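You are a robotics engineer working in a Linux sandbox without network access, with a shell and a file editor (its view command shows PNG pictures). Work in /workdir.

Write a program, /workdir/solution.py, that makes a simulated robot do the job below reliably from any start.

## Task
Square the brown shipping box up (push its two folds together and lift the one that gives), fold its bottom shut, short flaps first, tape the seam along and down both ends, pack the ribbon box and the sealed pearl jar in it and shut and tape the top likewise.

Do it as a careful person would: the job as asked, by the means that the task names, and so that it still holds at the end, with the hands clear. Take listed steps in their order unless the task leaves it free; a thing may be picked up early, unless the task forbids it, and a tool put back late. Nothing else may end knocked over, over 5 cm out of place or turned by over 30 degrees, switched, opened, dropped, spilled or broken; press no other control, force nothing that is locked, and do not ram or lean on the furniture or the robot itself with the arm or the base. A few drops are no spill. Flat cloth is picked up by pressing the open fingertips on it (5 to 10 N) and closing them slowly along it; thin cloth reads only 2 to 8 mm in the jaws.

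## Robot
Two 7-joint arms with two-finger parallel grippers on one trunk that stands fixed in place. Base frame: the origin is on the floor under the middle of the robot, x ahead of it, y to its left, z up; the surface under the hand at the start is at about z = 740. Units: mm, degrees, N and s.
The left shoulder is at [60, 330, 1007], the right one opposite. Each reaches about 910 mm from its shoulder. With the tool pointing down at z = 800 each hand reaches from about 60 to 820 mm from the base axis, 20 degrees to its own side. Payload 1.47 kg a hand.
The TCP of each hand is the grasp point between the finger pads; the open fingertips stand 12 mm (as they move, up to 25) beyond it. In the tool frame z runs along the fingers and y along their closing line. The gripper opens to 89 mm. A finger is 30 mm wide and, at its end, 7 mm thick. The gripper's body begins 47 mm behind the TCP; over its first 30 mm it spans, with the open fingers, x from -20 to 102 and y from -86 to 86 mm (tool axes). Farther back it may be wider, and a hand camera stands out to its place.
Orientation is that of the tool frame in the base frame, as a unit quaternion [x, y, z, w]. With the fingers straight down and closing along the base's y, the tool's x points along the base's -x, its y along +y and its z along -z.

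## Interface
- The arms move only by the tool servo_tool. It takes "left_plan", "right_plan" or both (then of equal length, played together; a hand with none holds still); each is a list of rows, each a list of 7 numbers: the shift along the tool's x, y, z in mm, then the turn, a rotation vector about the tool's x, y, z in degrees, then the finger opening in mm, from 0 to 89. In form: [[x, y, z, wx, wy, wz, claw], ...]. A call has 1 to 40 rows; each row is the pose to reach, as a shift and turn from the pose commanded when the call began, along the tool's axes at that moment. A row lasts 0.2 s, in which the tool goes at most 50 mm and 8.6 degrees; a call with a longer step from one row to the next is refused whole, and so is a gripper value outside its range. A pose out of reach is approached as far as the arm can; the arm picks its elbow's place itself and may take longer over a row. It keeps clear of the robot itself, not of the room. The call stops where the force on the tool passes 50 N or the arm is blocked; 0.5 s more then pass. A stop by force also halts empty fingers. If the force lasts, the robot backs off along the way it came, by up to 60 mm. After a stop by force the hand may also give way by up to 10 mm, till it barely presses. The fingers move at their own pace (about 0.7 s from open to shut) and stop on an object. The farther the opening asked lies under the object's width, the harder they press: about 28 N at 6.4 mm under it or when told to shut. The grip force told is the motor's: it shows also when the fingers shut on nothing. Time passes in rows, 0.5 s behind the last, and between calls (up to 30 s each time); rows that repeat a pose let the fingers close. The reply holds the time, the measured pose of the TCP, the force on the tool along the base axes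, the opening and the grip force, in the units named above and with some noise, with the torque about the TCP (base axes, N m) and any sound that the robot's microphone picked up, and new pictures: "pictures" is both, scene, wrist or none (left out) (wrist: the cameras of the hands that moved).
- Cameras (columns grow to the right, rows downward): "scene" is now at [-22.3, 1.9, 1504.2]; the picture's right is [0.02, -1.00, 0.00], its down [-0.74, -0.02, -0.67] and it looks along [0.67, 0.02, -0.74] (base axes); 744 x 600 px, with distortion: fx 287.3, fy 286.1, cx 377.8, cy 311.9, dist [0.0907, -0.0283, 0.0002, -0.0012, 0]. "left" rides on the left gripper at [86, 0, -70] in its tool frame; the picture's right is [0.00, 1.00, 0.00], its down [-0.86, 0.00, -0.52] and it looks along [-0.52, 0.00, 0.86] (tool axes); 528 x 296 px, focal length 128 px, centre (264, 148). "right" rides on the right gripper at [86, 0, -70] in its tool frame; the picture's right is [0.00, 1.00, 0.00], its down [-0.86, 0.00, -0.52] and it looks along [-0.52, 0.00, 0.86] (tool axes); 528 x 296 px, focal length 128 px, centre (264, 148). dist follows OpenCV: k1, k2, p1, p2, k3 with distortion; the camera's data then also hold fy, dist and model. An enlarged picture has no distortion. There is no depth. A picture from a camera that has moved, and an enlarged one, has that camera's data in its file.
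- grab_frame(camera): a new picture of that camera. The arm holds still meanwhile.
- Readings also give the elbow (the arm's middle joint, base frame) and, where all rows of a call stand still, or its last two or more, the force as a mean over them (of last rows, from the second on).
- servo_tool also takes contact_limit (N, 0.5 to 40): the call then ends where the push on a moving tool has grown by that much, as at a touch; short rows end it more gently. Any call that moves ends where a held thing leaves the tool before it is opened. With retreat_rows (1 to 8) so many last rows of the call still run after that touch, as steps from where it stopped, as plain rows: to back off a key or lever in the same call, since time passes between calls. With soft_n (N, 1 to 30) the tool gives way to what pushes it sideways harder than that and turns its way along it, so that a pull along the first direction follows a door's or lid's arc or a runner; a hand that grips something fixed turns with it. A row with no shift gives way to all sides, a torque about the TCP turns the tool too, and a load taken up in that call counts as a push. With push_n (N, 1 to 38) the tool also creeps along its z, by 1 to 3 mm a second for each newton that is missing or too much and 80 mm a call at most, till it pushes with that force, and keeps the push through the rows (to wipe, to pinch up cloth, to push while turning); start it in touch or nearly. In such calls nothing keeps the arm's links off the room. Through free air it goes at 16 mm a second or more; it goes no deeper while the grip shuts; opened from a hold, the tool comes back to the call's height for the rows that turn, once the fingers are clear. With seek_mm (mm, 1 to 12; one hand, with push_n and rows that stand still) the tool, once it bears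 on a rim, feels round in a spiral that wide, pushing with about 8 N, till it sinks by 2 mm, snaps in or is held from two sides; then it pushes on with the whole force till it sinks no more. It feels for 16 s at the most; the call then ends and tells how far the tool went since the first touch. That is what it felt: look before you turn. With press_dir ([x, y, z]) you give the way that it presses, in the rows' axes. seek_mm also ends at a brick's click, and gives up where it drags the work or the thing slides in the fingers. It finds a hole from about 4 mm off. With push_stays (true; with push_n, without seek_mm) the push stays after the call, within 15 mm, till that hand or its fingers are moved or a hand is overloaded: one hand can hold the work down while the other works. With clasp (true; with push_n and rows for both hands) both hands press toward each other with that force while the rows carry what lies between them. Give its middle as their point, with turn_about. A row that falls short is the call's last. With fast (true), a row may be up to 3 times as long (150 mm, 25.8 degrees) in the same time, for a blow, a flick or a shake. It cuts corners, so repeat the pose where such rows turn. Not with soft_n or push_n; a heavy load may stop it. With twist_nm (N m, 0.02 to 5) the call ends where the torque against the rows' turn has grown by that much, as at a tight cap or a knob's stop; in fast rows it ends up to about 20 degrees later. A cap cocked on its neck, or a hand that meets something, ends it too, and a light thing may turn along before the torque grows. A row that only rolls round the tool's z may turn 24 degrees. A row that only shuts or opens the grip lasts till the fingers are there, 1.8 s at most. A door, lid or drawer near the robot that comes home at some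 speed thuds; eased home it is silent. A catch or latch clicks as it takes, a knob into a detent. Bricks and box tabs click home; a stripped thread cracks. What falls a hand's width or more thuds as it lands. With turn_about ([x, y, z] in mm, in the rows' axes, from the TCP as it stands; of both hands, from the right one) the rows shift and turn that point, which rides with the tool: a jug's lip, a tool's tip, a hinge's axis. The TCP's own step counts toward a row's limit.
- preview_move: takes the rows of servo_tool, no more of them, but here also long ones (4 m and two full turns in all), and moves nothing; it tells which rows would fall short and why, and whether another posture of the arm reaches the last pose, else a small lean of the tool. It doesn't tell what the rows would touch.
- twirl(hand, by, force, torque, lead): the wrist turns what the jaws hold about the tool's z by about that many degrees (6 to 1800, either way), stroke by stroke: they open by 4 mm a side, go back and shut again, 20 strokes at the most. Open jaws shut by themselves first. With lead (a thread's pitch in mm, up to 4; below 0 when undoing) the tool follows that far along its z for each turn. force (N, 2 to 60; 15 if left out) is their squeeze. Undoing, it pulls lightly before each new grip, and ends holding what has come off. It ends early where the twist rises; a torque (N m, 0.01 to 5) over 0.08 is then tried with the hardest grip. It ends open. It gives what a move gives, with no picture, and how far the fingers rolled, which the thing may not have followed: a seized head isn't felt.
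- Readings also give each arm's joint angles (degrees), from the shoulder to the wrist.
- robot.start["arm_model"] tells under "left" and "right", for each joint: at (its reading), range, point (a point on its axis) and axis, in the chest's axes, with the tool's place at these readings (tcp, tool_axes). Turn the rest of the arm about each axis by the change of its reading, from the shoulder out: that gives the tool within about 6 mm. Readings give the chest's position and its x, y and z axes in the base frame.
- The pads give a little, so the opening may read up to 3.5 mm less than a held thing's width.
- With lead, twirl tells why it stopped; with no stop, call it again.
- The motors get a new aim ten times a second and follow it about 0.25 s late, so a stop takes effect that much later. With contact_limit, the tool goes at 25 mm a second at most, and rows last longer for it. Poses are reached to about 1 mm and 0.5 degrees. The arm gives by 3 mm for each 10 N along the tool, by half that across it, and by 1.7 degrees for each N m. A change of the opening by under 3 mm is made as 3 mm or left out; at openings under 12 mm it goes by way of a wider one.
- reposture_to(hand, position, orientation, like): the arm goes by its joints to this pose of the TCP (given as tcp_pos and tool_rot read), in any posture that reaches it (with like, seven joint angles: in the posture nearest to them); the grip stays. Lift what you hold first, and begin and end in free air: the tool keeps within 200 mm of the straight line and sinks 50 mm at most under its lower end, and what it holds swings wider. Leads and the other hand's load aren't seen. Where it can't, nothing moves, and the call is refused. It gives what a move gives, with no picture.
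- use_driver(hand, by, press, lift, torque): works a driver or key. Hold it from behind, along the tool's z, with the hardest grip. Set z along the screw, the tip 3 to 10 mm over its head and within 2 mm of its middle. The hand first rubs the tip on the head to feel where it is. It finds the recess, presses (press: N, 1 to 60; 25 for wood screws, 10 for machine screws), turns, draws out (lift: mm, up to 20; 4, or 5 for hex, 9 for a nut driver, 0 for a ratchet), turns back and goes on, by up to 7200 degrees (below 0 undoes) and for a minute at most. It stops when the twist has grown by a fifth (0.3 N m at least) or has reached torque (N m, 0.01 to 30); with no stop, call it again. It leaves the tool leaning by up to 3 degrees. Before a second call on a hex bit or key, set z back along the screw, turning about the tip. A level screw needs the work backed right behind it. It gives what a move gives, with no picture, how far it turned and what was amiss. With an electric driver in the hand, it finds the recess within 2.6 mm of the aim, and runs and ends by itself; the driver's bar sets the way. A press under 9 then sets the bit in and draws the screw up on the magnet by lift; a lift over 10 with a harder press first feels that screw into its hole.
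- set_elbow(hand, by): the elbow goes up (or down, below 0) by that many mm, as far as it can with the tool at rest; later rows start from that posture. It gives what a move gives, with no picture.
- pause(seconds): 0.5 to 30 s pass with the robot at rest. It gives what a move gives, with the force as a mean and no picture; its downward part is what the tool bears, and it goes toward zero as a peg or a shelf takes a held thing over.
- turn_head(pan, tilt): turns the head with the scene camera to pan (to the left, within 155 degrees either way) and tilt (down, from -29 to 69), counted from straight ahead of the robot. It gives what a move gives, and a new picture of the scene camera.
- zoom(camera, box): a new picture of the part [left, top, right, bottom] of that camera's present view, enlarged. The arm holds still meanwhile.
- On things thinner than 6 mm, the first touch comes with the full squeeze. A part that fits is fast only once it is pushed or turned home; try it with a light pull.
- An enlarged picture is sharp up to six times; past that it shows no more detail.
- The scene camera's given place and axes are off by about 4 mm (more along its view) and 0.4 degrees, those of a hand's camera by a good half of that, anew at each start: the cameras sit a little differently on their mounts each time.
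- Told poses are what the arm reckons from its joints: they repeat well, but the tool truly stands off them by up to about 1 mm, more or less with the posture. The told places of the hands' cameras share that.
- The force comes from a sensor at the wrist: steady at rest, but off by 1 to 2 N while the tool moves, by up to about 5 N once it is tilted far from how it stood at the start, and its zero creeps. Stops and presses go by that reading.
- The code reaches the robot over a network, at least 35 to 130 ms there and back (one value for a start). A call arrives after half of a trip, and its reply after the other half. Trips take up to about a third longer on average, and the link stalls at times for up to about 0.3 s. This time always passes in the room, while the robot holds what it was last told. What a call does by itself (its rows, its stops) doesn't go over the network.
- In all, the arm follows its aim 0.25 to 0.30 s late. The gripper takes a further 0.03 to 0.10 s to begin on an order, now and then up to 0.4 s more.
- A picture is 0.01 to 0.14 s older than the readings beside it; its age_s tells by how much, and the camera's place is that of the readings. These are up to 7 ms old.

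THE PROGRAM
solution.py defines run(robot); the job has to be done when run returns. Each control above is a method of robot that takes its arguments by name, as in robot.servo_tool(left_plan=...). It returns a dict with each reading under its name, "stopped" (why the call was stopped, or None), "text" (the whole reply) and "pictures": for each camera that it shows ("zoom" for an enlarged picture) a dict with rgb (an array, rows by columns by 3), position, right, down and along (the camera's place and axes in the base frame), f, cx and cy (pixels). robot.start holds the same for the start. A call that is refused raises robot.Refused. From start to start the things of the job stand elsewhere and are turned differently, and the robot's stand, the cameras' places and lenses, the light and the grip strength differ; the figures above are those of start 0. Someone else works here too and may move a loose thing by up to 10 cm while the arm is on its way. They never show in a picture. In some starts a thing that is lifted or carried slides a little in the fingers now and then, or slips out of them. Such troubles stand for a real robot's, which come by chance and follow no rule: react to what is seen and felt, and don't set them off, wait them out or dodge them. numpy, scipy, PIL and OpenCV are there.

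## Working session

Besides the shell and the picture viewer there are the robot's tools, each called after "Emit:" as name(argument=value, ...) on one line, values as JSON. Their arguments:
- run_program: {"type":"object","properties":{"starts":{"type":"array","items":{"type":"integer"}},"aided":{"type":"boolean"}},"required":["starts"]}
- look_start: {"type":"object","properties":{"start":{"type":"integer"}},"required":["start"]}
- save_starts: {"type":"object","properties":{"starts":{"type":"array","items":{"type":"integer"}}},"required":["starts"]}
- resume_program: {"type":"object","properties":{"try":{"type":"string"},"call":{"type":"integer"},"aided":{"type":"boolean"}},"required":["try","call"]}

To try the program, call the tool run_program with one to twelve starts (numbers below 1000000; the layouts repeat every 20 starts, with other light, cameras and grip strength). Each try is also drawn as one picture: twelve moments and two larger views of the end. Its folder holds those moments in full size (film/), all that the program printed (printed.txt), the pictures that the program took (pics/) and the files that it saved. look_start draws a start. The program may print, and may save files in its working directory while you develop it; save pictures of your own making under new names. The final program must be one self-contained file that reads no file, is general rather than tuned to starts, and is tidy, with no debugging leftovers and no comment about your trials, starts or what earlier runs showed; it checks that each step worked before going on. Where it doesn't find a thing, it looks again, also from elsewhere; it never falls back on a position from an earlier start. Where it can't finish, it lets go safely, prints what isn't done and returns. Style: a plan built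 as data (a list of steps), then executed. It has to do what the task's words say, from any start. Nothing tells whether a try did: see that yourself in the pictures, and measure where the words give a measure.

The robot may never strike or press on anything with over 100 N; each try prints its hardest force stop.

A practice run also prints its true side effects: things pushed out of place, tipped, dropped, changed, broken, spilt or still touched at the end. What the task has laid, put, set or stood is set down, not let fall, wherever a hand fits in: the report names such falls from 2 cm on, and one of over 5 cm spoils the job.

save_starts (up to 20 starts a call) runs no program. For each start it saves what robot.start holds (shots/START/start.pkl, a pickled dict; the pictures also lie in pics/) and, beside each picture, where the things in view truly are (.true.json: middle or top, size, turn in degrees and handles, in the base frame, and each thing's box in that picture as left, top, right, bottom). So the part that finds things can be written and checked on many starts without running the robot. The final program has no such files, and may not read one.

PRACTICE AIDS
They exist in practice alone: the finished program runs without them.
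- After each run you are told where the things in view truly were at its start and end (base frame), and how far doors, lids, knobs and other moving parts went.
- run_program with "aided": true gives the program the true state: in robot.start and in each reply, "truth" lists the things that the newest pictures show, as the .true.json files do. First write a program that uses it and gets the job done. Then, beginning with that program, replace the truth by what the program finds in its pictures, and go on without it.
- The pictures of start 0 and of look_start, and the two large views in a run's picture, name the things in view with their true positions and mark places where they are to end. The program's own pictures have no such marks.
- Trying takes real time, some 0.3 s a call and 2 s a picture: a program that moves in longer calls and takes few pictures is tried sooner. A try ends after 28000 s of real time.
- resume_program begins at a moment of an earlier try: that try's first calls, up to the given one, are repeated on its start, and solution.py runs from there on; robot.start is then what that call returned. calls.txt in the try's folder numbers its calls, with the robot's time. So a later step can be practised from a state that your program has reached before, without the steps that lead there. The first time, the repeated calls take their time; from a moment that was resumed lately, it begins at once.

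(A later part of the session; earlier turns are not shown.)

Emit:
run_program(starts=[0,1,2,3,4,5,6,7,8,9], aided=true)

```text
start 0: the program ran to its end; ended at 30 s after 20 calls; force stops 0; side effects: none; picture: runs/041_start0/film.png
truly, at the start (base frame, mm): ribbon box middle [693.0, -241.0, 764.0], turned -74.0 degrees; brown shipping box inside top [450.0, 205.0, 813.0], turned -107.0 degrees; sealed pearl jar middle [437.0, -292.0, 771.0], turned 25.0 degrees; red tape gun middle [521.0, 445.0, 769.0], turned 2.0 degrees; brown shipping box left wall middle [511.0, 218.0, 748.0], turned to 2.0 degrees (shut 90.0, open 0.0); upper foot middle [500.0, -615.0, 753.0], turned -2.0 degrees; swift spindle middle [465.0, -517.0, 790.0], turned 90.0 degrees; brown shipping box left bottom flap middle [423.0, 245.0, 748.0], turned to 0.0 degrees (shut 90.0, open 0.0); brown shipping box left top flap middle [599.0, 190.0, 748.0], turned to 0.0 degrees (shut 90.0, open 0.0); bearing ring middle [525.0, -517.0, 768.0], turned 90.0 degrees; yarn peg middle [445.0, -465.0, 789.0], turned 90.0 degrees; yarn peg middle [495.0, -465.0, 789.0], turned 90.0 degrees; brown shipping box front bottom flap middle [410.0, 218.0, 742.0], turned to 0.0 degrees (shut 90.0, open 0.0); brown shipping box front top flap middle [594.0, 160.0, 742.0], turned to 0.0 degrees (shut 90.0, open 0.0); yarn peg middle [545.0, -465.0, 789.0], turned 90.0 degrees; bearing ring middle [585.0, -517.0, 768.0], turned 90.0 degrees
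truly, at the end (base frame, mm): brown shipping box middle [502.0, 189.0, 742.0], turned -107.0 degrees; ribbon box middle [693.0, -241.0, 764.0], turned -74.0 degrees; brown shipping box inside top [450.0, 205.0, 813.0], turned -107.0 degrees; sealed pearl jar middle [437.0, -292.0, 771.0], turned 25.0 degrees; red tape gun middle [521.0, 445.0, 769.0], turned 2.0 degrees; yarn peg middle [445.0, -465.0, 789.0], turned 90.0 degrees; yarn peg middle [495.0, -465.0, 789.0], turned 90.0 degrees; brown shipping box left bottom flap middle [423.0, 245.0, 748.0], turned to 0.0 degrees (shut 90.0, open 0.0); yarn peg middle [545.0, -465.0, 789.0], turned 90.0 degrees; brown shipping box left wall middle [511.0, 218.0, 748.0], turned to 2.0 degrees (shut 90.0, open 0.0); brown shipping box front bottom flap middle [410.0, 218.0, 742.0], turned to 0.0 degrees (shut 90.0, open 0.0); swift spindle middle [465.0, -517.0, 790.0], turned 90.0 degrees; yarn peg middle [595.0, -465.0, 789.0], turned 90.0 degrees; peg block middle [520.0, -492.0, 752.0], turned -90.0 degrees; bearing ring middle [525.0, -517.0, 768.0], turned 90.0 degrees; brown shipping box left top flap middle [599.0, 190.0, 748.0], turned to 0.0 degrees (shut 90.0, open 0.0)
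truly, parts that move: brown shipping box left wall turns from 90 (shut) to 0 (open) degrees: 2 at the start, 2 to 2 on the way, 2 at the end; brown shipping box left bottom flap turns from 90 (shut) to 0 (open) degrees: 0 at the start, 0 to 0 on the way, 0 at the end; brown shipping box left top flap turns from 90 (shut) to 0 (open) degrees: 0 at the start, 0 to 0 on the way, 0 at the end; brown shipping box front bottom flap turns from 90 (shut) to 0 (open) degrees: 0 at the start, 0 to 0 on the way, 0 at the end; brown shipping box front top flap turns from 90 (shut) to 0 (open) degrees: 0 at the start, 0 to 0 on the way, 0 at the end; brown shipping box right wall turns from 90 (shut) to 0 (open) degrees: 2 at the start, 2 to 2 on the way, 2 at the end; brown shipping box back bottom flap turns from 90 (shut) to 0 (open) degrees: 0 at the start, 0 to 0 on the way, 0 at the end; brown shipping box back wall turns from 90 (shut) to 0 (open) degrees: 178 at the start, 178 to 178 on the way, 178 at the end
3

start 1: the program ran to its end; ended at 29 s after 20 calls; force stops 0; side effects: none; picture: runs/041_start1/film.png
truly, at the start (base frame, mm): ribbon box middle [604.0, -175.0, 764.0], turned -46.0 degrees; brown shipping box inside top [362.0, 77.0, 813.0], turned -95.0 degrees; sealed pearl jar middle [429.0, -229.0, 771.0], turned 58.0 degrees; brown shipping box left wall middle [419.0, 102.0, 748.0], turned to 2.0 degrees (shut 90.0, open 0.0); brown shipping box back wall middle [403.0, -68.0, 751.0], turned to 178.0 degrees (shut 90.0, open 0.0); brown shipping box left top flap middle [511.0, 93.0, 748.0], turned to 0.0 degrees (shut 90.0, open 0.0); brown shipping box left bottom flap middle [327.0, 110.0, 748.0], turned to 0.0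 degrees (shut 90.0, open 0.0); brown shipping box back top flap middle [499.0, -77.0, 751.0], turned to 0.0 degrees (shut 90.0, open 0.0); brown shipping box front top flap middle [512.0, 63.0, 742.0], turned to 0.0 degrees (shut 90.0, open 0.0); brown shipping box front bottom flap middle [320.0, 81.0, 742.0], turned to 0.0 degrees (shut 90.0, open 0.0); leaflet middle [695.0, 146.0, 873.0], turned -94.0 degrees; brown shipping box back bottom flap middle [307.0, -59.0, 751.0], turned to 0.0 degrees (shut 90.0, open 0.0); yarn peg middle [445.0, -415.0, 789.0], turned 90.0 degrees; yarn peg middle [395.0, -415.0, 789.0], turned 90.0 degrees; yarn peg middle [495.0, -415.0, 789.0], turned 90.0 degrees; yarn peg middle [545.0, -415.0, 789.0], turned 90.0 degrees
truly, at the end (base frame, mm): brown shipping box middle [416.0, 72.0, 742.0], turned -95.0 degrees; ribbon box middle [604.0, -175.0, 764.0], turned -46.0 degrees; brown shipping box inside top [362.0, 77.0, 813.0], turned -95.0 degrees; sealed pearl jar middle [429.0, -229.0, 771.0], turned 58.0 degrees; red tape gun middle [518.0, 475.0, 769.0], turned -14.0 degrees; yarn peg middle [445.0, -415.0, 789.0], turned 90.0 degrees; yarn peg middle [395.0, -415.0, 789.0], turned 90.0 degrees; yarn peg middle [495.0, -415.0, 789.0], turned 90.0 degrees; brown shipping box back wall middle [403.0, -68.0, 751.0], turned to 178.0 degrees (shut 90.0, open 0.0); brown shipping box back top flap middle [499.0, -77.0, 751.0], turned to 0.0 degrees (shut 90.0, open 0.0); yarn peg middle [545.0, -415.0, 789.0], turned 90.0 degrees; brown shipping box back bottom flap middle [307.0, -59.0, 751.0], turned to 0.0 degrees (shut 90.0, open 0.0); swift spindle middle [415.0, -467.0, 790.0], turned 90.0 degrees; peg block middle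 [470.0, -442.0, 752.0], turned -90.0 degrees; bearing ring middle [475.0, -467.0, 768.0], turned 90.0 degrees; bearing ring middle [535.0, -467.0, 768.0], turned 90.0 degrees
truly, parts that move: brown shipping box left wall turns from 90 (shut) to 0 (open) degrees: 2 at the start, 2 to 2 on the way, 2 at the end; brown shipping box back wall turns from 90 (shut) to 0 (open) degrees: 178 at the start, 178 to 178 on the way, 178 at the end; brown shipping box left top flap turns from 90 (shut) to 0 (open) degrees: 0 at the start, 0 to 0 on the way, 0 at the end; brown shipping box left bottom flap turns from 90 (shut) to 0 (open) degrees: 0 at the start, 0 to 0 on the way, 0 at the end; brown shipping box back top flap turns from 90 (shut) to 0 (open) degrees: 0 at the start, 0 to 0 on the way, 0 at the end; brown shipping box front top flap turns from 90 (shut) to 0 (open) degrees: 0 at the start, 0 to 0 on the way, 0 at the end; brown shipping box front bottom flap turns from 90 (shut) to 0 (open) degrees: 0 at the start, 0 to 0 on the way, 0 at the end; brown shipping box back bottom flap turns from 90 (shut) to 0 (open) degrees: 0 at the start, 0 to 0 on the way, 0 at the end
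3

start 2: the program ran to its end; ended at 30 s after 20 calls; force stops 0; side effects: none; picture: runs/041_start2/film.png
truly, at the start (base frame, mm): ribbon box middle [612.0, -236.0, 764.0], turned -152.0 degrees; brown shipping box inside top [354.0, 47.0, 813.0], turned -76.0 degrees; sealed pearl jar middle [419.0, -247.0, 771.0], turned -1.0 degrees; yarn peg middle [445.0, -465.0, 789.0], turned 90.0 degrees; yarn peg middle [495.0, -465.0, 789.0], turned 90.0 degrees; brown shipping box left top flap middle [490.0, 111.0, 748.0], turned to 0.0 degrees (shut 90.0, open 0.0); brown shipping box left wall middle [400.0, 89.0, 748.0], turned to 2.0 degrees (shut 90.0, open 0.0); yarn peg middle [545.0, -465.0, 789.0], turned 90.0 degrees; brown shipping box front top flap middle [501.0, 82.0, 742.0], turned to 0.0 degrees (shut 90.0, open 0.0); yarn peg middle [595.0, -465.0, 789.0], turned 90.0 degrees; swift spindle middle [465.0, -517.0, 790.0], turned 90.0 degrees; brown shipping box left bottom flap middle [310.0, 67.0, 748.0], turned to 0.0 degrees (shut 90.0, open 0.0); brown shipping box back wall middle [440.0, -76.0, 751.0], turned to 178.0 degrees (shut 90.0, open 0.0); brown shipping box back bottom flap middle [346.0, -99.0, 751.0], turned to 0.0 degrees (shut 90.0, open 0.0); brown shipping box front bottom flap middle [313.0, 37.0, 742.0], turned to 0.0 degrees (shut 90.0, open 0.0); peg block middle [520.0, -492.0, 752.0], turned -90.0 degrees
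truly, at the end (base frame, mm): brown shipping box middle [407.0, 60.0, 742.0], turned -76.0 degrees; ribbon box middle [612.0, -236.0, 764.0], turned -152.0 degrees; brown shipping box inside top [354.0, 47.0, 813.0], turned -76.0 degrees; sealed pearl jar middle [419.0, -247.0, 771.0], turned -1.0 degrees; red tape gun middle [545.0, 354.0, 769.0], turned -27.0 degrees; brown shipping box right wall middle [447.0, -106.0, 744.0], turned to 2.0 degrees (shut 90.0, open 0.0); brown shipping box back bottom flap middle [346.0, -99.0, 751.0], turned to 0.0 degrees (shut 90.0, open 0.0); brown shipping box back wall middle [440.0, -76.0, 751.0], turned to 178.0 degrees (shut 90.0, open 0.0); yarn peg middle [445.0, -465.0, 789.0], turned 90.0 degrees; yarn peg middle [495.0, -465.0, 789.0], turned 90.0 degrees; brown shipping box right top flap middle [537.0, -84.0, 744.0], turned to -0.0 degrees (shut 90.0, open 0.0); brown shipping box left top flap middle [490.0, 111.0, 748.0], turned to 0.0 degrees (shut 90.0, open 0.0); yarn peg middle [545.0, -465.0, 789.0], turned 90.0 degrees; brown shipping box back top flap middle [533.0, -54.0, 751.0], turned to 0.0 degrees (shut 90.0, open 0.0); swift spindle middle [465.0, -517.0, 790.0], turned 90.0 degrees; brown shipping box front top flap middle [501.0, 82.0, 742.0], turned to 0.0 degrees (shut 90.0, open 0.0)
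truly, parts that move: brown shipping box left top flap turns from 90 (shut) to 0 (open) degrees: 0 at the start, 0 to 0 on the way, 0 at the end; brown shipping box left wall turns from 90 (shut) to 0 (open) degrees: 2 at the start, 2 to 2 on the way, 2 at the end; brown shipping box front top flap turns from 90 (shut) to 0 (open) degrees: 0 at the start, 0 to 0 on the way, 0 at the end; brown shipping box left bottom flap turns from 90 (shut) to 0 (open) degrees: 0 at the start, 0 to 0 on the way, 0 at the end; brown shipping box back wall turns from 90 (shut) to 0 (open) degrees: 178 at the start, 178 to 178 on the way, 178 at the end; brown shipping box back bottom flap turns from 90 (shut) to 0 (open) degrees: 0 at the start, 0 to 0 on the way, 0 at the end; brown shipping box front bottom flap turns from 90 (shut) to 0 (open) degrees: 0 at the start, 0 to 0 on the way, 0 at the end; brown shipping box back top flap turns from 90 (shut) to 0 (open) degrees: 0 at the start, 0 to 0 on the way, 0 at the end
3

start 3: the program ran to its end; ended at 28 s after 20 calls; force stops 0; side effects: none; picture: runs/041_start3/film.png
truly, at the start (base frame, mm): ribbon box middle [504.0, -194.0, 764.0], turned -106.0 degrees; brown shipping box inside top [461.0, 219.0, 813.0], turned -133.0 degrees; sealed pearl jar middle [407.0, -154.0, 771.0], turned 76.0 degrees; brown shipping box back top flap middle [477.0, 13.0, 751.0], turned to 0.0 degrees (shut 90.0, open 0.0); brown shipping box left bottom flap middle [454.0, 266.0, 748.0], turned to 0.0 degrees (shut 90.0, open 0.0); brown shipping box front bottom flap middle [431.0, 247.0, 742.0], turned to 0.0 degrees (shut 90.0, open 0.0); brown shipping box right wall middle [386.0, 56.0, 744.0],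 turned to 2.0 degrees (shut 90.0, open 0.0); brown shipping box back wall middle [407.0, 79.0, 751.0], turned to 178.0 degrees (shut 90.0, open 0.0); brown shipping box back bottom flap middle [336.0, 144.0, 751.0], turned to 0.0 degrees (shut 90.0, open 0.0); brown shipping box left wall middle [522.0, 204.0, 748.0], turned to 2.0 degrees (shut 90.0, open 0.0); red tape gun middle [504.0, 416.0, 769.0], turned -15.0 degrees; brown shipping box front top flap middle [572.0, 116.0, 742.0], turned to 0.0 degrees (shut 90.0, open 0.0); brown shipping box left top flap middle [590.0, 141.0, 748.0], turned to 0.0 degrees (shut 90.0, open 0.0); leaflet middle [806.0, -38.0, 873.0], turned -88.0 degrees
truly, at the end (base frame, mm): brown shipping box middle [502.0, 181.0, 742.0], turned -133.0 degrees; ribbon box middle [504.0, -194.0, 764.0], turned -106.0 degrees; brown shipping box inside top [461.0, 219.0, 813.0], turned -133.0 degrees; sealed pearl jar middle [407.0, -154.0, 771.0], turned 76.0 degrees; red tape gun middle [504.0, 416.0, 769.0], turned -15.0 degrees; brown shipping box left bottom flap middle [454.0, 266.0, 748.0], turned to 0.0 degrees (shut 90.0, open 0.0); brown shipping box front bottom flap middle [431.0, 247.0, 742.0], turned to 0.0 degrees (shut 90.0, open 0.0); brown shipping box right top flap middle [454.0, -6.0, 744.0], turned to -0.0 degrees (shut 90.0, open 0.0); brown shipping box left wall middle [522.0, 204.0, 748.0], turned to 2.0 degrees (shut 90.0, open 0.0); brown shipping box back top flap middle [477.0, 13.0, 751.0], turned to 0.0 degrees (shut 90.0, open 0.0); brown shipping box right wall middle [386.0, 56.0, 744.0], turned to 2.0 degrees (shut 90.0, open 0.0); brown shipping box back wall middle [407.0, 79.0, 751.0], turned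 to 178.0 degrees (shut 90.0, open 0.0); brown shipping box back bottom flap middle [336.0, 144.0, 751.0], turned to 0.0 degrees (shut 90.0, open 0.0); brown shipping box left top flap middle [590.0, 141.0, 748.0], turned to 0.0 degrees (shut 90.0, open 0.0); yarn peg middle [445.0, -465.0, 789.0], turned 90.0 degrees; brown shipping box right bottom flap middle [318.0, 119.0, 744.0], turned to -0.0 degrees (shut 90.0, open 0.0)
truly, parts that move: brown shipping box back top flap turns from 90 (shut) to 0 (open) degrees: 0 at the start, 0 to 0 on the way, 0 at the end; brown shipping box left bottom flap turns from 90 (shut) to 0 (open) degrees: 0 at the start, 0 to 0 on the way, 0 at the end; brown shipping box front bottom flap turns from 90 (shut) to 0 (open) degrees: 0 at the start, 0 to 0 on the way, 0 at the end; brown shipping box right wall turns from 90 (shut) to 0 (open) degrees: 2 at the start, 2 to 2 on the way, 2 at the end; brown shipping box back wall turns from 90 (shut) to 0 (open) degrees: 178 at the start, 178 to 178 on the way, 178 at the end; brown shipping box back bottom flap turns from 90 (shut) to 0 (open) degrees: 0 at the start, 0 to 0 on the way, 0 at the end; brown shipping box left wall turns from 90 (shut) to 0 (open) degrees: 2 at the start, 2 to 2 on the way, 2 at the end; brown shipping box front top flap turns from 90 (shut) to 0 (open) degrees: 0 at the start, 0 to 0 on the way, 0 at the end
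3

start 4: the program ran to its end; ended at 29 s after 20 calls; force stops 0; side effects: none; picture: runs/041_start4/film.png
truly, at the start (base frame, mm): ribbon box middle [634.0, -91.0, 764.0], turned 3.0 degrees; brown shipping box inside top [475.0, 205.0, 813.0], turned -90.0 degrees; sealed pearl jar middle [418.0, -177.0, 771.0], turned -137.0 degrees; upper foot middle [550.0, -565.0, 753.0], turned -2.0 degrees; swift spindle middle [515.0, -467.0, 790.0], turned 90.0 degrees; yarn peg middle [495.0, -415.0, 789.0], turned 90.0 degrees; bearing ring middle [575.0, -467.0, 768.0], turned 90.0 degrees; yarn peg middle [545.0, -415.0, 789.0], turned 90.0 degrees; lower foot middle [550.0, -755.0, 753.0], turned -90.0 degrees; yarn peg middle [595.0, -415.0, 789.0], turned 90.0 degrees; bearing ring middle [635.0, -467.0, 768.0], turned 90.0 degrees; peg block middle [570.0, -443.0, 752.0], turned -90.0 degrees; yarn peg middle [645.0, -415.0, 789.0], turned 90.0 degrees; brown shipping box left bottom flap middle [438.0, 235.0, 748.0], turned to 0.0 degrees (shut 90.0, open 0.0); brown shipping box front bottom flap middle [434.0, 205.0, 742.0], turned to 0.0 degrees (shut 90.0, open 0.0); brown shipping box left wall middle [530.0, 235.0, 748.0], turned to 2.0 degrees (shut 90.0, open 0.0)
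truly, at the end (base frame, mm): brown shipping box middle [530.0, 205.0, 742.0], turned -90.0 degrees; ribbon box middle [634.0, -91.0, 764.0], turned 3.0 degrees; brown shipping box inside top [475.0, 205.0, 813.0], turned -90.0 degrees; sealed pearl jar middle [418.0, -177.0, 771.0], turned -137.0 degrees; red tape gun middle [544.0, 452.0, 769.0], turned -10.0 degrees; brown shipping box left wall middle [530.0, 235.0, 748.0], turned to 2.0 degrees (shut 90.0, open 0.0); brown shipping box left bottom flap middle [438.0, 235.0, 748.0], turned to 0.0 degrees (shut 90.0, open 0.0); brown shipping box left top flap middle [622.0, 235.0, 748.0], turned to 0.0 degrees (shut 90.0, open 0.0); yarn peg middle [495.0, -415.0, 789.0], turned 90.0 degrees; brown shipping box right bottom flap middle [438.0, 35.0, 744.0], turned to -0.0 degrees (shut 90.0, open 0.0); brown shipping box front bottom flap middle [434.0, 205.0, 742.0], turned to 0.0 degrees (shut 90.0, open 0.0); yarn peg middle [545.0, -415.0, 789.0], turned 90.0 degrees; brown shipping box back bottom flap middle [434.0, 65.0, 751.0], turned to 0.0 degrees (shut 90.0, open 0.0); brown shipping box right wall middle [530.0, 35.0, 744.0], turned to 2.0 degrees (shut 90.0, open 0.0); brown shipping box front top flap middle [626.0, 205.0, 742.0], turned to 0.0 degrees (shut 90.0, open 0.0); brown shipping box back wall middle [530.0, 65.0, 751.0], turned to 178.0 degrees (shut 90.0, open 0.0)
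truly, parts that move: brown shipping box left bottom flap turns from 90 (shut) to 0 (open) degrees: 0 at the start, 0 to 0 on the way, 0 at the end; brown shipping box front bottom flap turns from 90 (shut) to 0 (open) degrees: 0 at the start, 0 to 0 on the way, 0 at the end; brown shipping box left wall turns from 90 (shut) to 0 (open) degrees: 2 at the start, 2 to 2 on the way, 2 at the end; brown shipping box back bottom flap turns from 90 (shut) to 0 (open) degrees: 0 at the start, 0 to 0 on the way, 0 at the end; brown shipping box right bottom flap turns from 90 (shut) to 0 (open) degrees: -0 at the start, -0 to -0 on the way, -0 at the end; brown shipping box back wall turns from 90 (shut) to 0 (open) degrees: 178 at the start, 178 to 178 on the way, 178 at the end; brown shipping box right wall turns from 90 (shut) to 0 (open) degrees: 2 at the start, 2 to 2 on the way, 2 at the end; brown shipping box front top flap turns from 90 (shut) to 0 (open) degrees: 0 at the start, 0 to 0 on the way, 0 at the end
3

start 5: the program ran to its end; ended at 29 s after 20 calls; force stops 0; side effects: none; picture: runs/041_start5/film.png
truly, at the start (base frame, mm): ribbon box middle [616.0, -207.0, 764.0], turned -133.0 degrees; brown shipping box inside top [491.0, 203.0, 813.0], turned -101.0 degrees; sealed pearl jar middle [455.0, -149.0, 771.0], turned 49.0 degrees; upper foot middle [500.0, -565.0, 753.0], turned -2.0 degrees; swift spindle middle [465.0, -467.0, 790.0], turned 90.0 degrees; lower foot middle [500.0, -755.0, 753.0], turned -90.0 degrees; bearing ring middle [525.0, -467.0, 768.0], turned 90.0 degrees; yarn peg middle [495.0, -415.0, 789.0], turned 90.0 degrees; yarn peg middle [445.0, -415.0, 789.0], turned 90.0 degrees; bearing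 ring middle [585.0, -467.0, 768.0], turned 90.0 degrees; yarn peg middle [545.0, -415.0, 789.0], turned 90.0 degrees; peg block middle [520.0, -443.0, 752.0], turned -90.0 degrees; yarn peg middle [595.0, -415.0, 789.0], turned 90.0 degrees; brown shipping box left bottom flap middle [460.0, 240.0, 748.0], turned to 0.0 degrees (shut 90.0, open 0.0); brown shipping box front bottom flap middle [450.0, 211.0, 742.0], turned to 0.0 degrees (shut 90.0, open 0.0); brown shipping box left wall middle [551.0, 222.0, 748.0], turned to 2.0 degrees (shut 90.0, open 0.0)
truly, at the end (base frame, mm): brown shipping box middle [545.0, 192.0, 742.0], turned -101.0 degrees; ribbon box middle [616.0, -207.0, 764.0], turned -133.0 degrees; brown shipping box inside top [491.0, 203.0, 813.0], turned -101.0 degrees; sealed pearl jar middle [455.0, -149.0, 771.0], turned 49.0 degrees; red tape gun middle [518.0, 418.0, 769.0], turned -9.0 degrees; brown shipping box left bottom flap middle [460.0, 240.0, 748.0], turned to 0.0 degrees (shut 90.0, open 0.0); brown shipping box left wall middle [551.0, 222.0, 748.0], turned to 2.0 degrees (shut 90.0, open 0.0); brown shipping box front bottom flap middle [450.0, 211.0, 742.0], turned to 0.0 degrees (shut 90.0, open 0.0); brown shipping box right wall middle [511.0, 26.0, 744.0], turned to 2.0 degrees (shut 90.0, open 0.0); brown shipping box right bottom flap middle [421.0, 44.0, 744.0], turned to -0.0 degrees (shut 90.0, open 0.0); brown shipping box back wall middle [517.0, 55.0, 751.0], turned to 178.0 degrees (shut 90.0, open 0.0); brown shipping box right top flap middle [602.0, 7.0, 744.0], turned to -0.0 degrees (shut 90.0, open 0.0); brown shipping box back bottom flap middle [423.0, 74.0, 751.0], turned to 0.0 degrees (shut 90.0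, open 0.0); brown shipping box left top flap middle [641.0, 204.0, 748.0], turned to 0.0 degrees (shut 90.0, open 0.0); yarn peg middle [445.0, -415.0, 789.0], turned 90.0 degrees; yarn peg middle [495.0, -415.0, 789.0], turned 90.0 degrees
truly, parts that move: brown shipping box left bottom flap turns from 90 (shut) to 0 (open) degrees: 0 at the start, 0 to 0 on the way, 0 at the end; brown shipping box front bottom flap turns from 90 (shut) to 0 (open) degrees: 0 at the start, 0 to 0 on the way, 0 at the end; brown shipping box left wall turns from 90 (shut) to 0 (open) degrees: 2 at the start, 2 to 2 on the way, 2 at the end; brown shipping box back bottom flap turns from 90 (shut) to 0 (open) degrees: 0 at the start, 0 to 0 on the way, 0 at the end; brown shipping box right bottom flap turns from 90 (shut) to 0 (open) degrees: -0 at the start, -0 to -0 on the way, -0 at the end; brown shipping box right wall turns from 90 (shut) to 0 (open) degrees: 2 at the start, 2 to 2 on the way, 2 at the end; brown shipping box back wall turns from 90 (shut) to 0 (open) degrees: 178 at the start, 178 to 178 on the way, 178 at the end; brown shipping box right top flap turns from 90 (shut) to 0 (open) degrees: -0 at the start, -0 to -0 on the way, -0 at the end
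3

start 6: the program ran to its end; ended at 28 s after 20 calls; force stops 0; side effects: none; picture: runs/041_start6/film.png
truly, at the start (base frame, mm): ribbon box middle [508.0, -362.0, 764.0], turned -164.0 degrees; brown shipping box inside top [445.0, -21.0, 813.0], turned -85.0 degrees; sealed pearl jar middle [306.0, -368.0, 771.0], turned 107.0 degrees; brown shipping box back bottom flap middle [416.0, -164.0, 751.0], turned to 0.0 degrees (shut 90.0, open 0.0); brown shipping box back wall middle [512.0, -155.0, 751.0], turned to 178.0 degrees (shut 90.0, open 0.0); brown shipping box left bottom flap middle [405.0, 5.0, 748.0], turned to 0.0 degrees (shut 90.0, open 0.0); brown shipping box front bottom flap middle [403.0, -25.0, 742.0], turned to 0.0 degrees (shut 90.0, open 0.0); brown shipping box left wall middle [497.0, 14.0, 748.0], turned to 2.0 degrees (shut 90.0, open 0.0); brown shipping box back top flap middle [608.0, -147.0, 751.0], turned to 0.0 degrees (shut 90.0, open 0.0); brown shipping box left top flap middle [589.0, 22.0, 748.0], turned to 0.0 degrees (shut 90.0, open 0.0); yarn peg middle [395.0, -565.0, 789.0], turned 90.0 degrees; yarn peg middle [445.0, -565.0, 789.0], turned 90.0 degrees; brown shipping box front top flap middle [595.0, -7.0, 742.0], turned to 0.0 degrees (shut 90.0, open 0.0); yarn peg middle [495.0, -565.0, 789.0], turned 90.0 degrees; yarn peg middle [545.0, -565.0, 789.0], turned 90.0 degrees
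truly, at the end (base frame, mm): brown shipping box middle [499.0, -16.0, 742.0], turned -85.0 degrees; ribbon box middle [508.0, -362.0, 764.0], turned -164.0 degrees; brown shipping box inside top [445.0, -21.0, 813.0], turned -85.0 degrees; sealed pearl jar middle [306.0, -368.0, 771.0], turned 107.0 degrees; red tape gun middle [540.0, 333.0, 769.0], turned -15.0 degrees; yarn peg middle [395.0, -565.0, 789.0], turned 90.0 degrees; brown shipping box right bottom flap middle [423.0, -194.0, 744.0], turned to -0.0 degrees (shut 90.0, open 0.0); brown shipping box back bottom flap middle [416.0, -164.0, 751.0], turned to 0.0 degrees (shut 90.0, open 0.0); swift spindle middle [415.0, -617.0, 790.0], turned 90.0 degrees; peg block middle [470.0, -592.0, 752.0], turned -90.0 degrees; brown shipping box right wall middle [515.0, -186.0, 744.0], turned to 2.0 degrees (shut 90.0, open 0.0); brown shipping box left wall middle [497.0, 14.0, 748.0], turned to 2.0 degrees (shut 90.0, open 0.0); brown shipping box left top flap middle [589.0, 22.0, 748.0], turned to 0.0 degrees (shut 90.0, open 0.0); brown shipping box back wall middle [512.0, -155.0, 751.0], turned to 178.0 degrees (shut 90.0, open 0.0); brown shipping box left bottom flap middle [405.0, 5.0, 748.0], turned to 0.0 degrees (shut 90.0, open 0.0); brown shipping box front top flap middle [595.0, -7.0, 742.0], turned to 0.0 degrees (shut 90.0, open 0.0)
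truly, parts that move: brown shipping box back bottom flap turns from 90 (shut) to 0 (open) degrees: 0 at the start, 0 to 0 on the way, 0 at the end; brown shipping box back wall turns from 90 (shut) to 0 (open) degrees: 178 at the start, 178 to 178 on the way, 178 at the end; brown shipping box left bottom flap turns from 90 (shut) to 0 (open) degrees: 0 at the start, 0 to 0 on the way, 0 at the end; brown shipping box front bottom flap turns from 90 (shut) to 0 (open) degrees: 0 at the start, 0 to 0 on the way, 0 at the end; brown shipping box left wall turns from 90 (shut) to 0 (open) degrees: 2 at the start, 2 to 2 on the way, 2 at the end; brown shipping box back top flap turns from 90 (shut) to 0 (open) degrees: 0 at the start, 0 to 0 on the way, 0 at the end; brown shipping box left top flap turns from 90 (shut) to 0 (open) degrees: 0 at the start, 0 to 0 on the way, 0 at the end; brown shipping box front top flap turns from 90 (shut) to 0 (open) degrees: 0 at the start, 0 to 0 on the way, 0 at the end
3

start 7: the program ran to its end; ended at 30 s after 20 calls; force stops 0; side effects: none; picture: runs/041_start7/film.png
truly, at the start (base frame, mm): brown shipping box middle [378.0, 149.0, 742.0], turned -12.0 degrees; ribbon box middle [707.0, -98.0, 764.0], turned 5.0 degrees; brown shipping box inside top [366.0, 95.0, 813.0], turned -12.0 degrees; sealed pearl jar middle [415.0, -107.0, 771.0], turned 12.0 degrees; brown shipping box back top flap middle [535.0, 214.0, 751.0], turned to 0.0 degrees (shut 90.0, open 0.0); brown shipping box front top flap middle [398.0, 243.0, 742.0], turned to 0.0 degrees (shut 90.0, open 0.0); brown shipping box left top flap middle [368.0, 245.0, 748.0], turned to 0.0 degrees (shut 90.0, open 0.0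); upper foot middle [450.0, -565.0, 753.0], turned -2.0 degrees; brown shipping box back wall middle [515.0, 119.0, 751.0], turned to 178.0 degrees (shut 90.0, open 0.0); lower foot middle [450.0, -755.0, 753.0], turned -90.0 degrees; brown shipping box left wall middle [348.0, 155.0, 748.0], turned to 2.0 degrees (shut 90.0, open 0.0); swift spindle middle [415.0, -467.0, 790.0], turned 90.0 degrees; bearing ring middle [475.0, -467.0, 768.0], turned 90.0 degrees; bearing ring middle [535.0, -467.0, 768.0], turned 90.0 degrees; red tape gun middle [486.0, 459.0, 769.0], turned -16.0 degrees; yarn peg middle [495.0, -415.0, 789.0], turned 90.0 degrees
truly, at the end (base frame, mm): brown shipping box middle [378.0, 149.0, 742.0], turned -12.0 degrees; ribbon box middle [707.0, -98.0, 764.0], turned 5.0 degrees; brown shipping box inside top [366.0, 95.0, 813.0], turned -12.0 degrees; sealed pearl jar middle [415.0, -107.0, 771.0], turned 12.0 degrees; red tape gun middle [486.0, 459.0, 769.0], turned -16.0 degrees; brown shipping box back bottom flap middle [494.0, 25.0, 751.0], turned to 0.0 degrees (shut 90.0, open 0.0); brown shipping box front bottom flap middle [358.0, 54.0, 742.0], turned to 0.0 degrees (shut 90.0, open 0.0); brown shipping box front top flap middle [398.0, 243.0, 742.0], turned to 0.0 degrees (shut 90.0, open 0.0); brown shipping box left top flap middle [368.0, 245.0, 748.0], turned to 0.0 degrees (shut 90.0, open 0.0); brown shipping box left bottom flap middle [329.0, 65.0, 748.0], turned to 0.0 degrees (shut 90.0, open 0.0); brown shipping box back top flap middle [535.0, 214.0, 751.0], turned to 0.0 degrees (shut 90.0, open 0.0); brown shipping box back wall middle [515.0, 119.0, 751.0], turned to 178.0 degrees (shut 90.0, open 0.0); brown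 shipping box right top flap middle [563.0, 203.0, 744.0], turned to -0.0 degrees (shut 90.0, open 0.0); brown shipping box left wall middle [348.0, 155.0, 748.0], turned to 2.0 degrees (shut 90.0, open 0.0); yarn peg middle [395.0, -415.0, 789.0], turned 90.0 degrees; yarn peg middle [445.0, -415.0, 789.0], turned 90.0 degrees
truly, parts that move: brown shipping box back top flap turns from 90 (shut) to 0 (open) degrees: 0 at the start, 0 to 0 on the way, 0 at the end; brown shipping box front top flap turns from 90 (shut) to 0 (open) degrees: 0 at the start, 0 to 0 on the way, 0 at the end; brown shipping box left top flap turns from 90 (shut) to 0 (open) degrees: 0 at the start, 0 to 0 on the way, 0 at the end; brown shipping box back wall turns from 90 (shut) to 0 (open) degrees: 178 at the start, 178 to 178 on the way, 178 at the end; brown shipping box left wall turns from 90 (shut) to 0 (open) degrees: 2 at the start, 2 to 2 on the way, 2 at the end; brown shipping box back bottom flap turns from 90 (shut) to 0 (open) degrees: 0 at the start, 0 to 0 on the way, 0 at the end; brown shipping box right bottom flap turns from 90 (shut) to 0 (open) degrees: -0 at the start, -0 to -0 on the way, -0 at the end; brown shipping box front bottom flap turns from 90 (shut) to 0 (open) degrees: 0 at the start, 0 to 0 on the way, 0 at the end
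3

start 8: the program ran to its end; ended at 31 s after 20 calls; force stops 0; side effects: none; picture: runs/041_start8/film.png
truly, at the start (base frame, mm): ribbon box middle [572.0, -239.0, 764.0], turned 72.0 degrees; brown shipping box inside top [475.0, 205.0, 813.0], turned -90.0 degrees; sealed pearl jar middle [591.0, -140.0, 771.0], turned 15.0 degrees; brown shipping box left bottom flap middle [437.0, 235.0, 748.0], turned to 0.0 degrees (shut 90.0, open 0.0); red tape gun middle [544.0, 452.0, 769.0], turned -10.0 degrees; brown shipping box left wall middle [530.0, 235.0, 748.0], turned to 2.0 degrees (shut 90.0, open 0.0); brown shipping box front bottom flap middle [434.0, 205.0, 742.0], turned to 0.0 degrees (shut 90.0, open 0.0); brown shipping box left top flap middle [622.0, 235.0, 748.0], turned to 0.0 degrees (shut 90.0, open 0.0); brown shipping box back bottom flap middle [434.0, 65.0, 751.0], turned to 0.0 degrees (shut 90.0, open 0.0); brown shipping box back wall middle [530.0, 65.0, 751.0], turned to 178.0 degrees (shut 90.0, open 0.0); brown shipping box front top flap middle [626.0, 205.0, 742.0], turned to 0.0 degrees (shut 90.0, open 0.0); brown shipping box back top flap middle [626.0, 65.0, 751.0], turned to 0.0 degrees (shut 90.0, open 0.0); yarn peg middle [495.0, -415.0, 789.0], turned 90.0 degrees; yarn peg middle [545.0, -415.0, 789.0], turned 90.0 degrees; yarn peg middle [595.0, -415.0, 789.0], turned 90.0 degrees
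truly, at the end (base frame, mm): brown shipping box middle [530.0, 205.0, 742.0], turned -90.0 degrees; ribbon box middle [572.0, -239.0, 764.0], turned 72.0 degrees; brown shipping box inside top [475.0, 205.0, 813.0], turned -90.0 degrees; sealed pearl jar middle [591.0, -140.0, 771.0], turned 15.0 degrees; red tape gun middle [544.0, 452.0, 769.0], turned -10.0 degrees; brown shipping box left wall middle [530.0, 235.0, 748.0], turned to 2.0 degrees (shut 90.0, open 0.0); brown shipping box left bottom flap middle [437.0, 235.0, 748.0], turned to 0.0 degrees (shut 90.0, open 0.0); brown shipping box right top flap middle [622.0, 35.0, 744.0], turned to -0.0 degrees (shut 90.0, open 0.0); brown shipping box left top flap middle [622.0, 235.0, 748.0], turned to 0.0 degrees (shut 90.0, open 0.0); brown shipping box back top flap middle [626.0, 65.0, 751.0], turned to 0.0 degrees (shut 90.0, open 0.0); brown shipping box back wall middle [530.0, 65.0, 751.0], turned to 178.0 degrees (shut 90.0, open 0.0); brown shipping box front bottom flap middle [434.0, 205.0, 742.0], turned to 0.0 degrees (shut 90.0, open 0.0); brown shipping box right bottom flap middle [438.0, 35.0, 744.0], turned to -0.0 degrees (shut 90.0, open 0.0); brown shipping box front top flap middle [626.0, 205.0, 742.0], turned to 0.0 degrees (shut 90.0, open 0.0); yarn peg middle [595.0, -415.0, 789.0], turned 90.0 degrees; yarn peg middle [545.0, -415.0, 789.0], turned 90.0 degrees
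truly, parts that move: brown shipping box left bottom flap turns from 90 (shut) to 0 (open) degrees: 0 at the start, 0 to 0 on the way, 0 at the end; brown shipping box left wall turns from 90 (shut) to 0 (open) degrees: 2 at the start, 2 to 2 on the way, 2 at the end; brown shipping box front bottom flap turns from 90 (shut) to 0 (open) degrees: 0 at the start, 0 to 0 on the way, 0 at the end; brown shipping box left top flap turns from 90 (shut) to 0 (open) degrees: 0 at the start, 0 to 0 on the way, 0 at the end; brown shipping box back bottom flap turns from 90 (shut) to 0 (open) degrees: 0 at the start, 0 to 0 on the way, 0 at the end; brown shipping box back wall turns from 90 (shut) to 0 (open) degrees: 178 at the start, 178 to 178 on the way, 178 at the end; brown shipping box front top flap turns from 90 (shut) to 0 (open) degrees: 0 at the start, 0 to 0 on the way, 0 at the end; brown shipping box back top flap turns from 90 (shut) to 0 (open) degrees: 0 at the start, 0 to 0 on the way, 0 at the end
3

start 9: the program ran to its end; ended at 31 s after 20 calls; force stops 0; side effects: none; picture: runs/041_start9/film.png
truly, at the start (base frame, mm): ribbon box middle [594.0, -194.0, 764.0], turned -73.0 degrees; brown shipping box inside top [436.0, 177.0, 813.0], turned -119.0 degrees; sealed pearl jar middle [391.0, -136.0, 771.0], turned -81.0 degrees; yarn peg middle [445.0, -465.0, 789.0], turned 90.0 degrees; swift spindle middle [465.0, -517.0, 790.0], turned 90.0 degrees; yarn peg middle [495.0, -465.0, 789.0], turned 90.0 degrees; brown shipping box left bottom flap middle [418.0, 222.0, 748.0], turned to 0.0 degrees (shut 90.0, open 0.0); yarn peg middle [545.0, -465.0, 789.0], turned 90.0 degrees; bearing ring middle [525.0,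 -517.0, 768.0], turned 90.0 degrees; brown shipping box front bottom flap middle [400.0, 197.0, 742.0], turned to 0.0 degrees (shut 90.0, open 0.0); upper foot middle [500.0, -615.0, 753.0], turned -2.0 degrees; brown shipping box left wall middle [498.0, 177.0, 748.0], turned to 2.0 degrees (shut 90.0, open 0.0); peg block middle [520.0, -493.0, 752.0], turned -90.0 degrees; brown shipping box back bottom flap middle [332.0, 75.0, 751.0], turned to 0.0 degrees (shut 90.0, open 0.0); yarn peg middle [595.0, -465.0, 789.0], turned 90.0 degrees; bearing ring middle [585.0, -517.0, 768.0], turned 90.0 degrees
truly, at the end (base frame, mm): brown shipping box middle [484.0, 151.0, 742.0], turned -119.0 degrees; ribbon box middle [594.0, -194.0, 764.0], turned -73.0 degrees; brown shipping box inside top [436.0, 177.0, 813.0], turned -119.0 degrees; sealed pearl jar middle [391.0, -136.0, 771.0], turned -81.0 degrees; red tape gun middle [545.0, 378.0, 769.0], turned -4.0 degrees; brown shipping box left bottom flap middle [418.0, 222.0, 748.0], turned to 0.0 degrees (shut 90.0, open 0.0); brown shipping box right top flap middle [482.0, -43.0, 744.0], turned to -0.0 degrees (shut 90.0, open 0.0); brown shipping box left wall middle [498.0, 177.0, 748.0], turned to 2.0 degrees (shut 90.0, open 0.0); brown shipping box right wall middle [401.0, 2.0, 744.0], turned to 2.0 degrees (shut 90.0, open 0.0); brown shipping box front bottom flap middle [400.0, 197.0, 742.0], turned to 0.0 degrees (shut 90.0, open 0.0); brown shipping box back top flap middle [500.0, -18.0, 751.0], turned to 0.0 degrees (shut 90.0, open 0.0); brown shipping box back wall middle [416.0, 28.0, 751.0], turned to 178.0 degrees (shut 90.0, open 0.0); brown shipping box right bottom flap middle [321.0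, 47.0, 744.0], turned to -0.0 degrees (shut 90.0, open 0.0); brown shipping box left top flap middle [579.0, 132.0, 748.0], turned to 0.0 degrees (shut 90.0, open 0.0); brown shipping box back bottom flap middle [332.0, 75.0, 751.0], turned to 0.0 degrees (shut 90.0, open 0.0); brown shipping box front top flap middle [568.0, 104.0, 742.0], turned to 0.0 degrees (shut 90.0, open 0.0)
truly, parts that move: brown shipping box left bottom flap turns from 90 (shut) to 0 (open) degrees: 0 at the start, 0 to 0 on the way, 0 at the end; brown shipping box front bottom flap turns from 90 (shut) to 0 (open) degrees: 0 at the start, 0 to 0 on the way, 0 at the end; brown shipping box left wall turns from 90 (shut) to 0 (open) degrees: 2 at the start, 2 to 2 on the way, 2 at the end; brown shipping box back bottom flap turns from 90 (shut) to 0 (open) degrees: 0 at the start, 0 to 0 on the way, 0 at the end; brown shipping box back wall turns from 90 (shut) to 0 (open) degrees: 178 at the start, 178 to 178 on the way, 178 at the end; brown shipping box right top flap turns from 90 (shut) to 0 (open) degrees: -0 at the start, -0 to -0 on the way, -0 at the end; brown shipping box back top flap turns from 90 (shut) to 0 (open) degrees: 0 at the start, 0 to 0 on the way, 0 at the end; brown shipping box right wall turns from 90 (shut) to 0 (open) degrees: 2 at the start, 2 to 2 on the way, 2 at the end
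3
```

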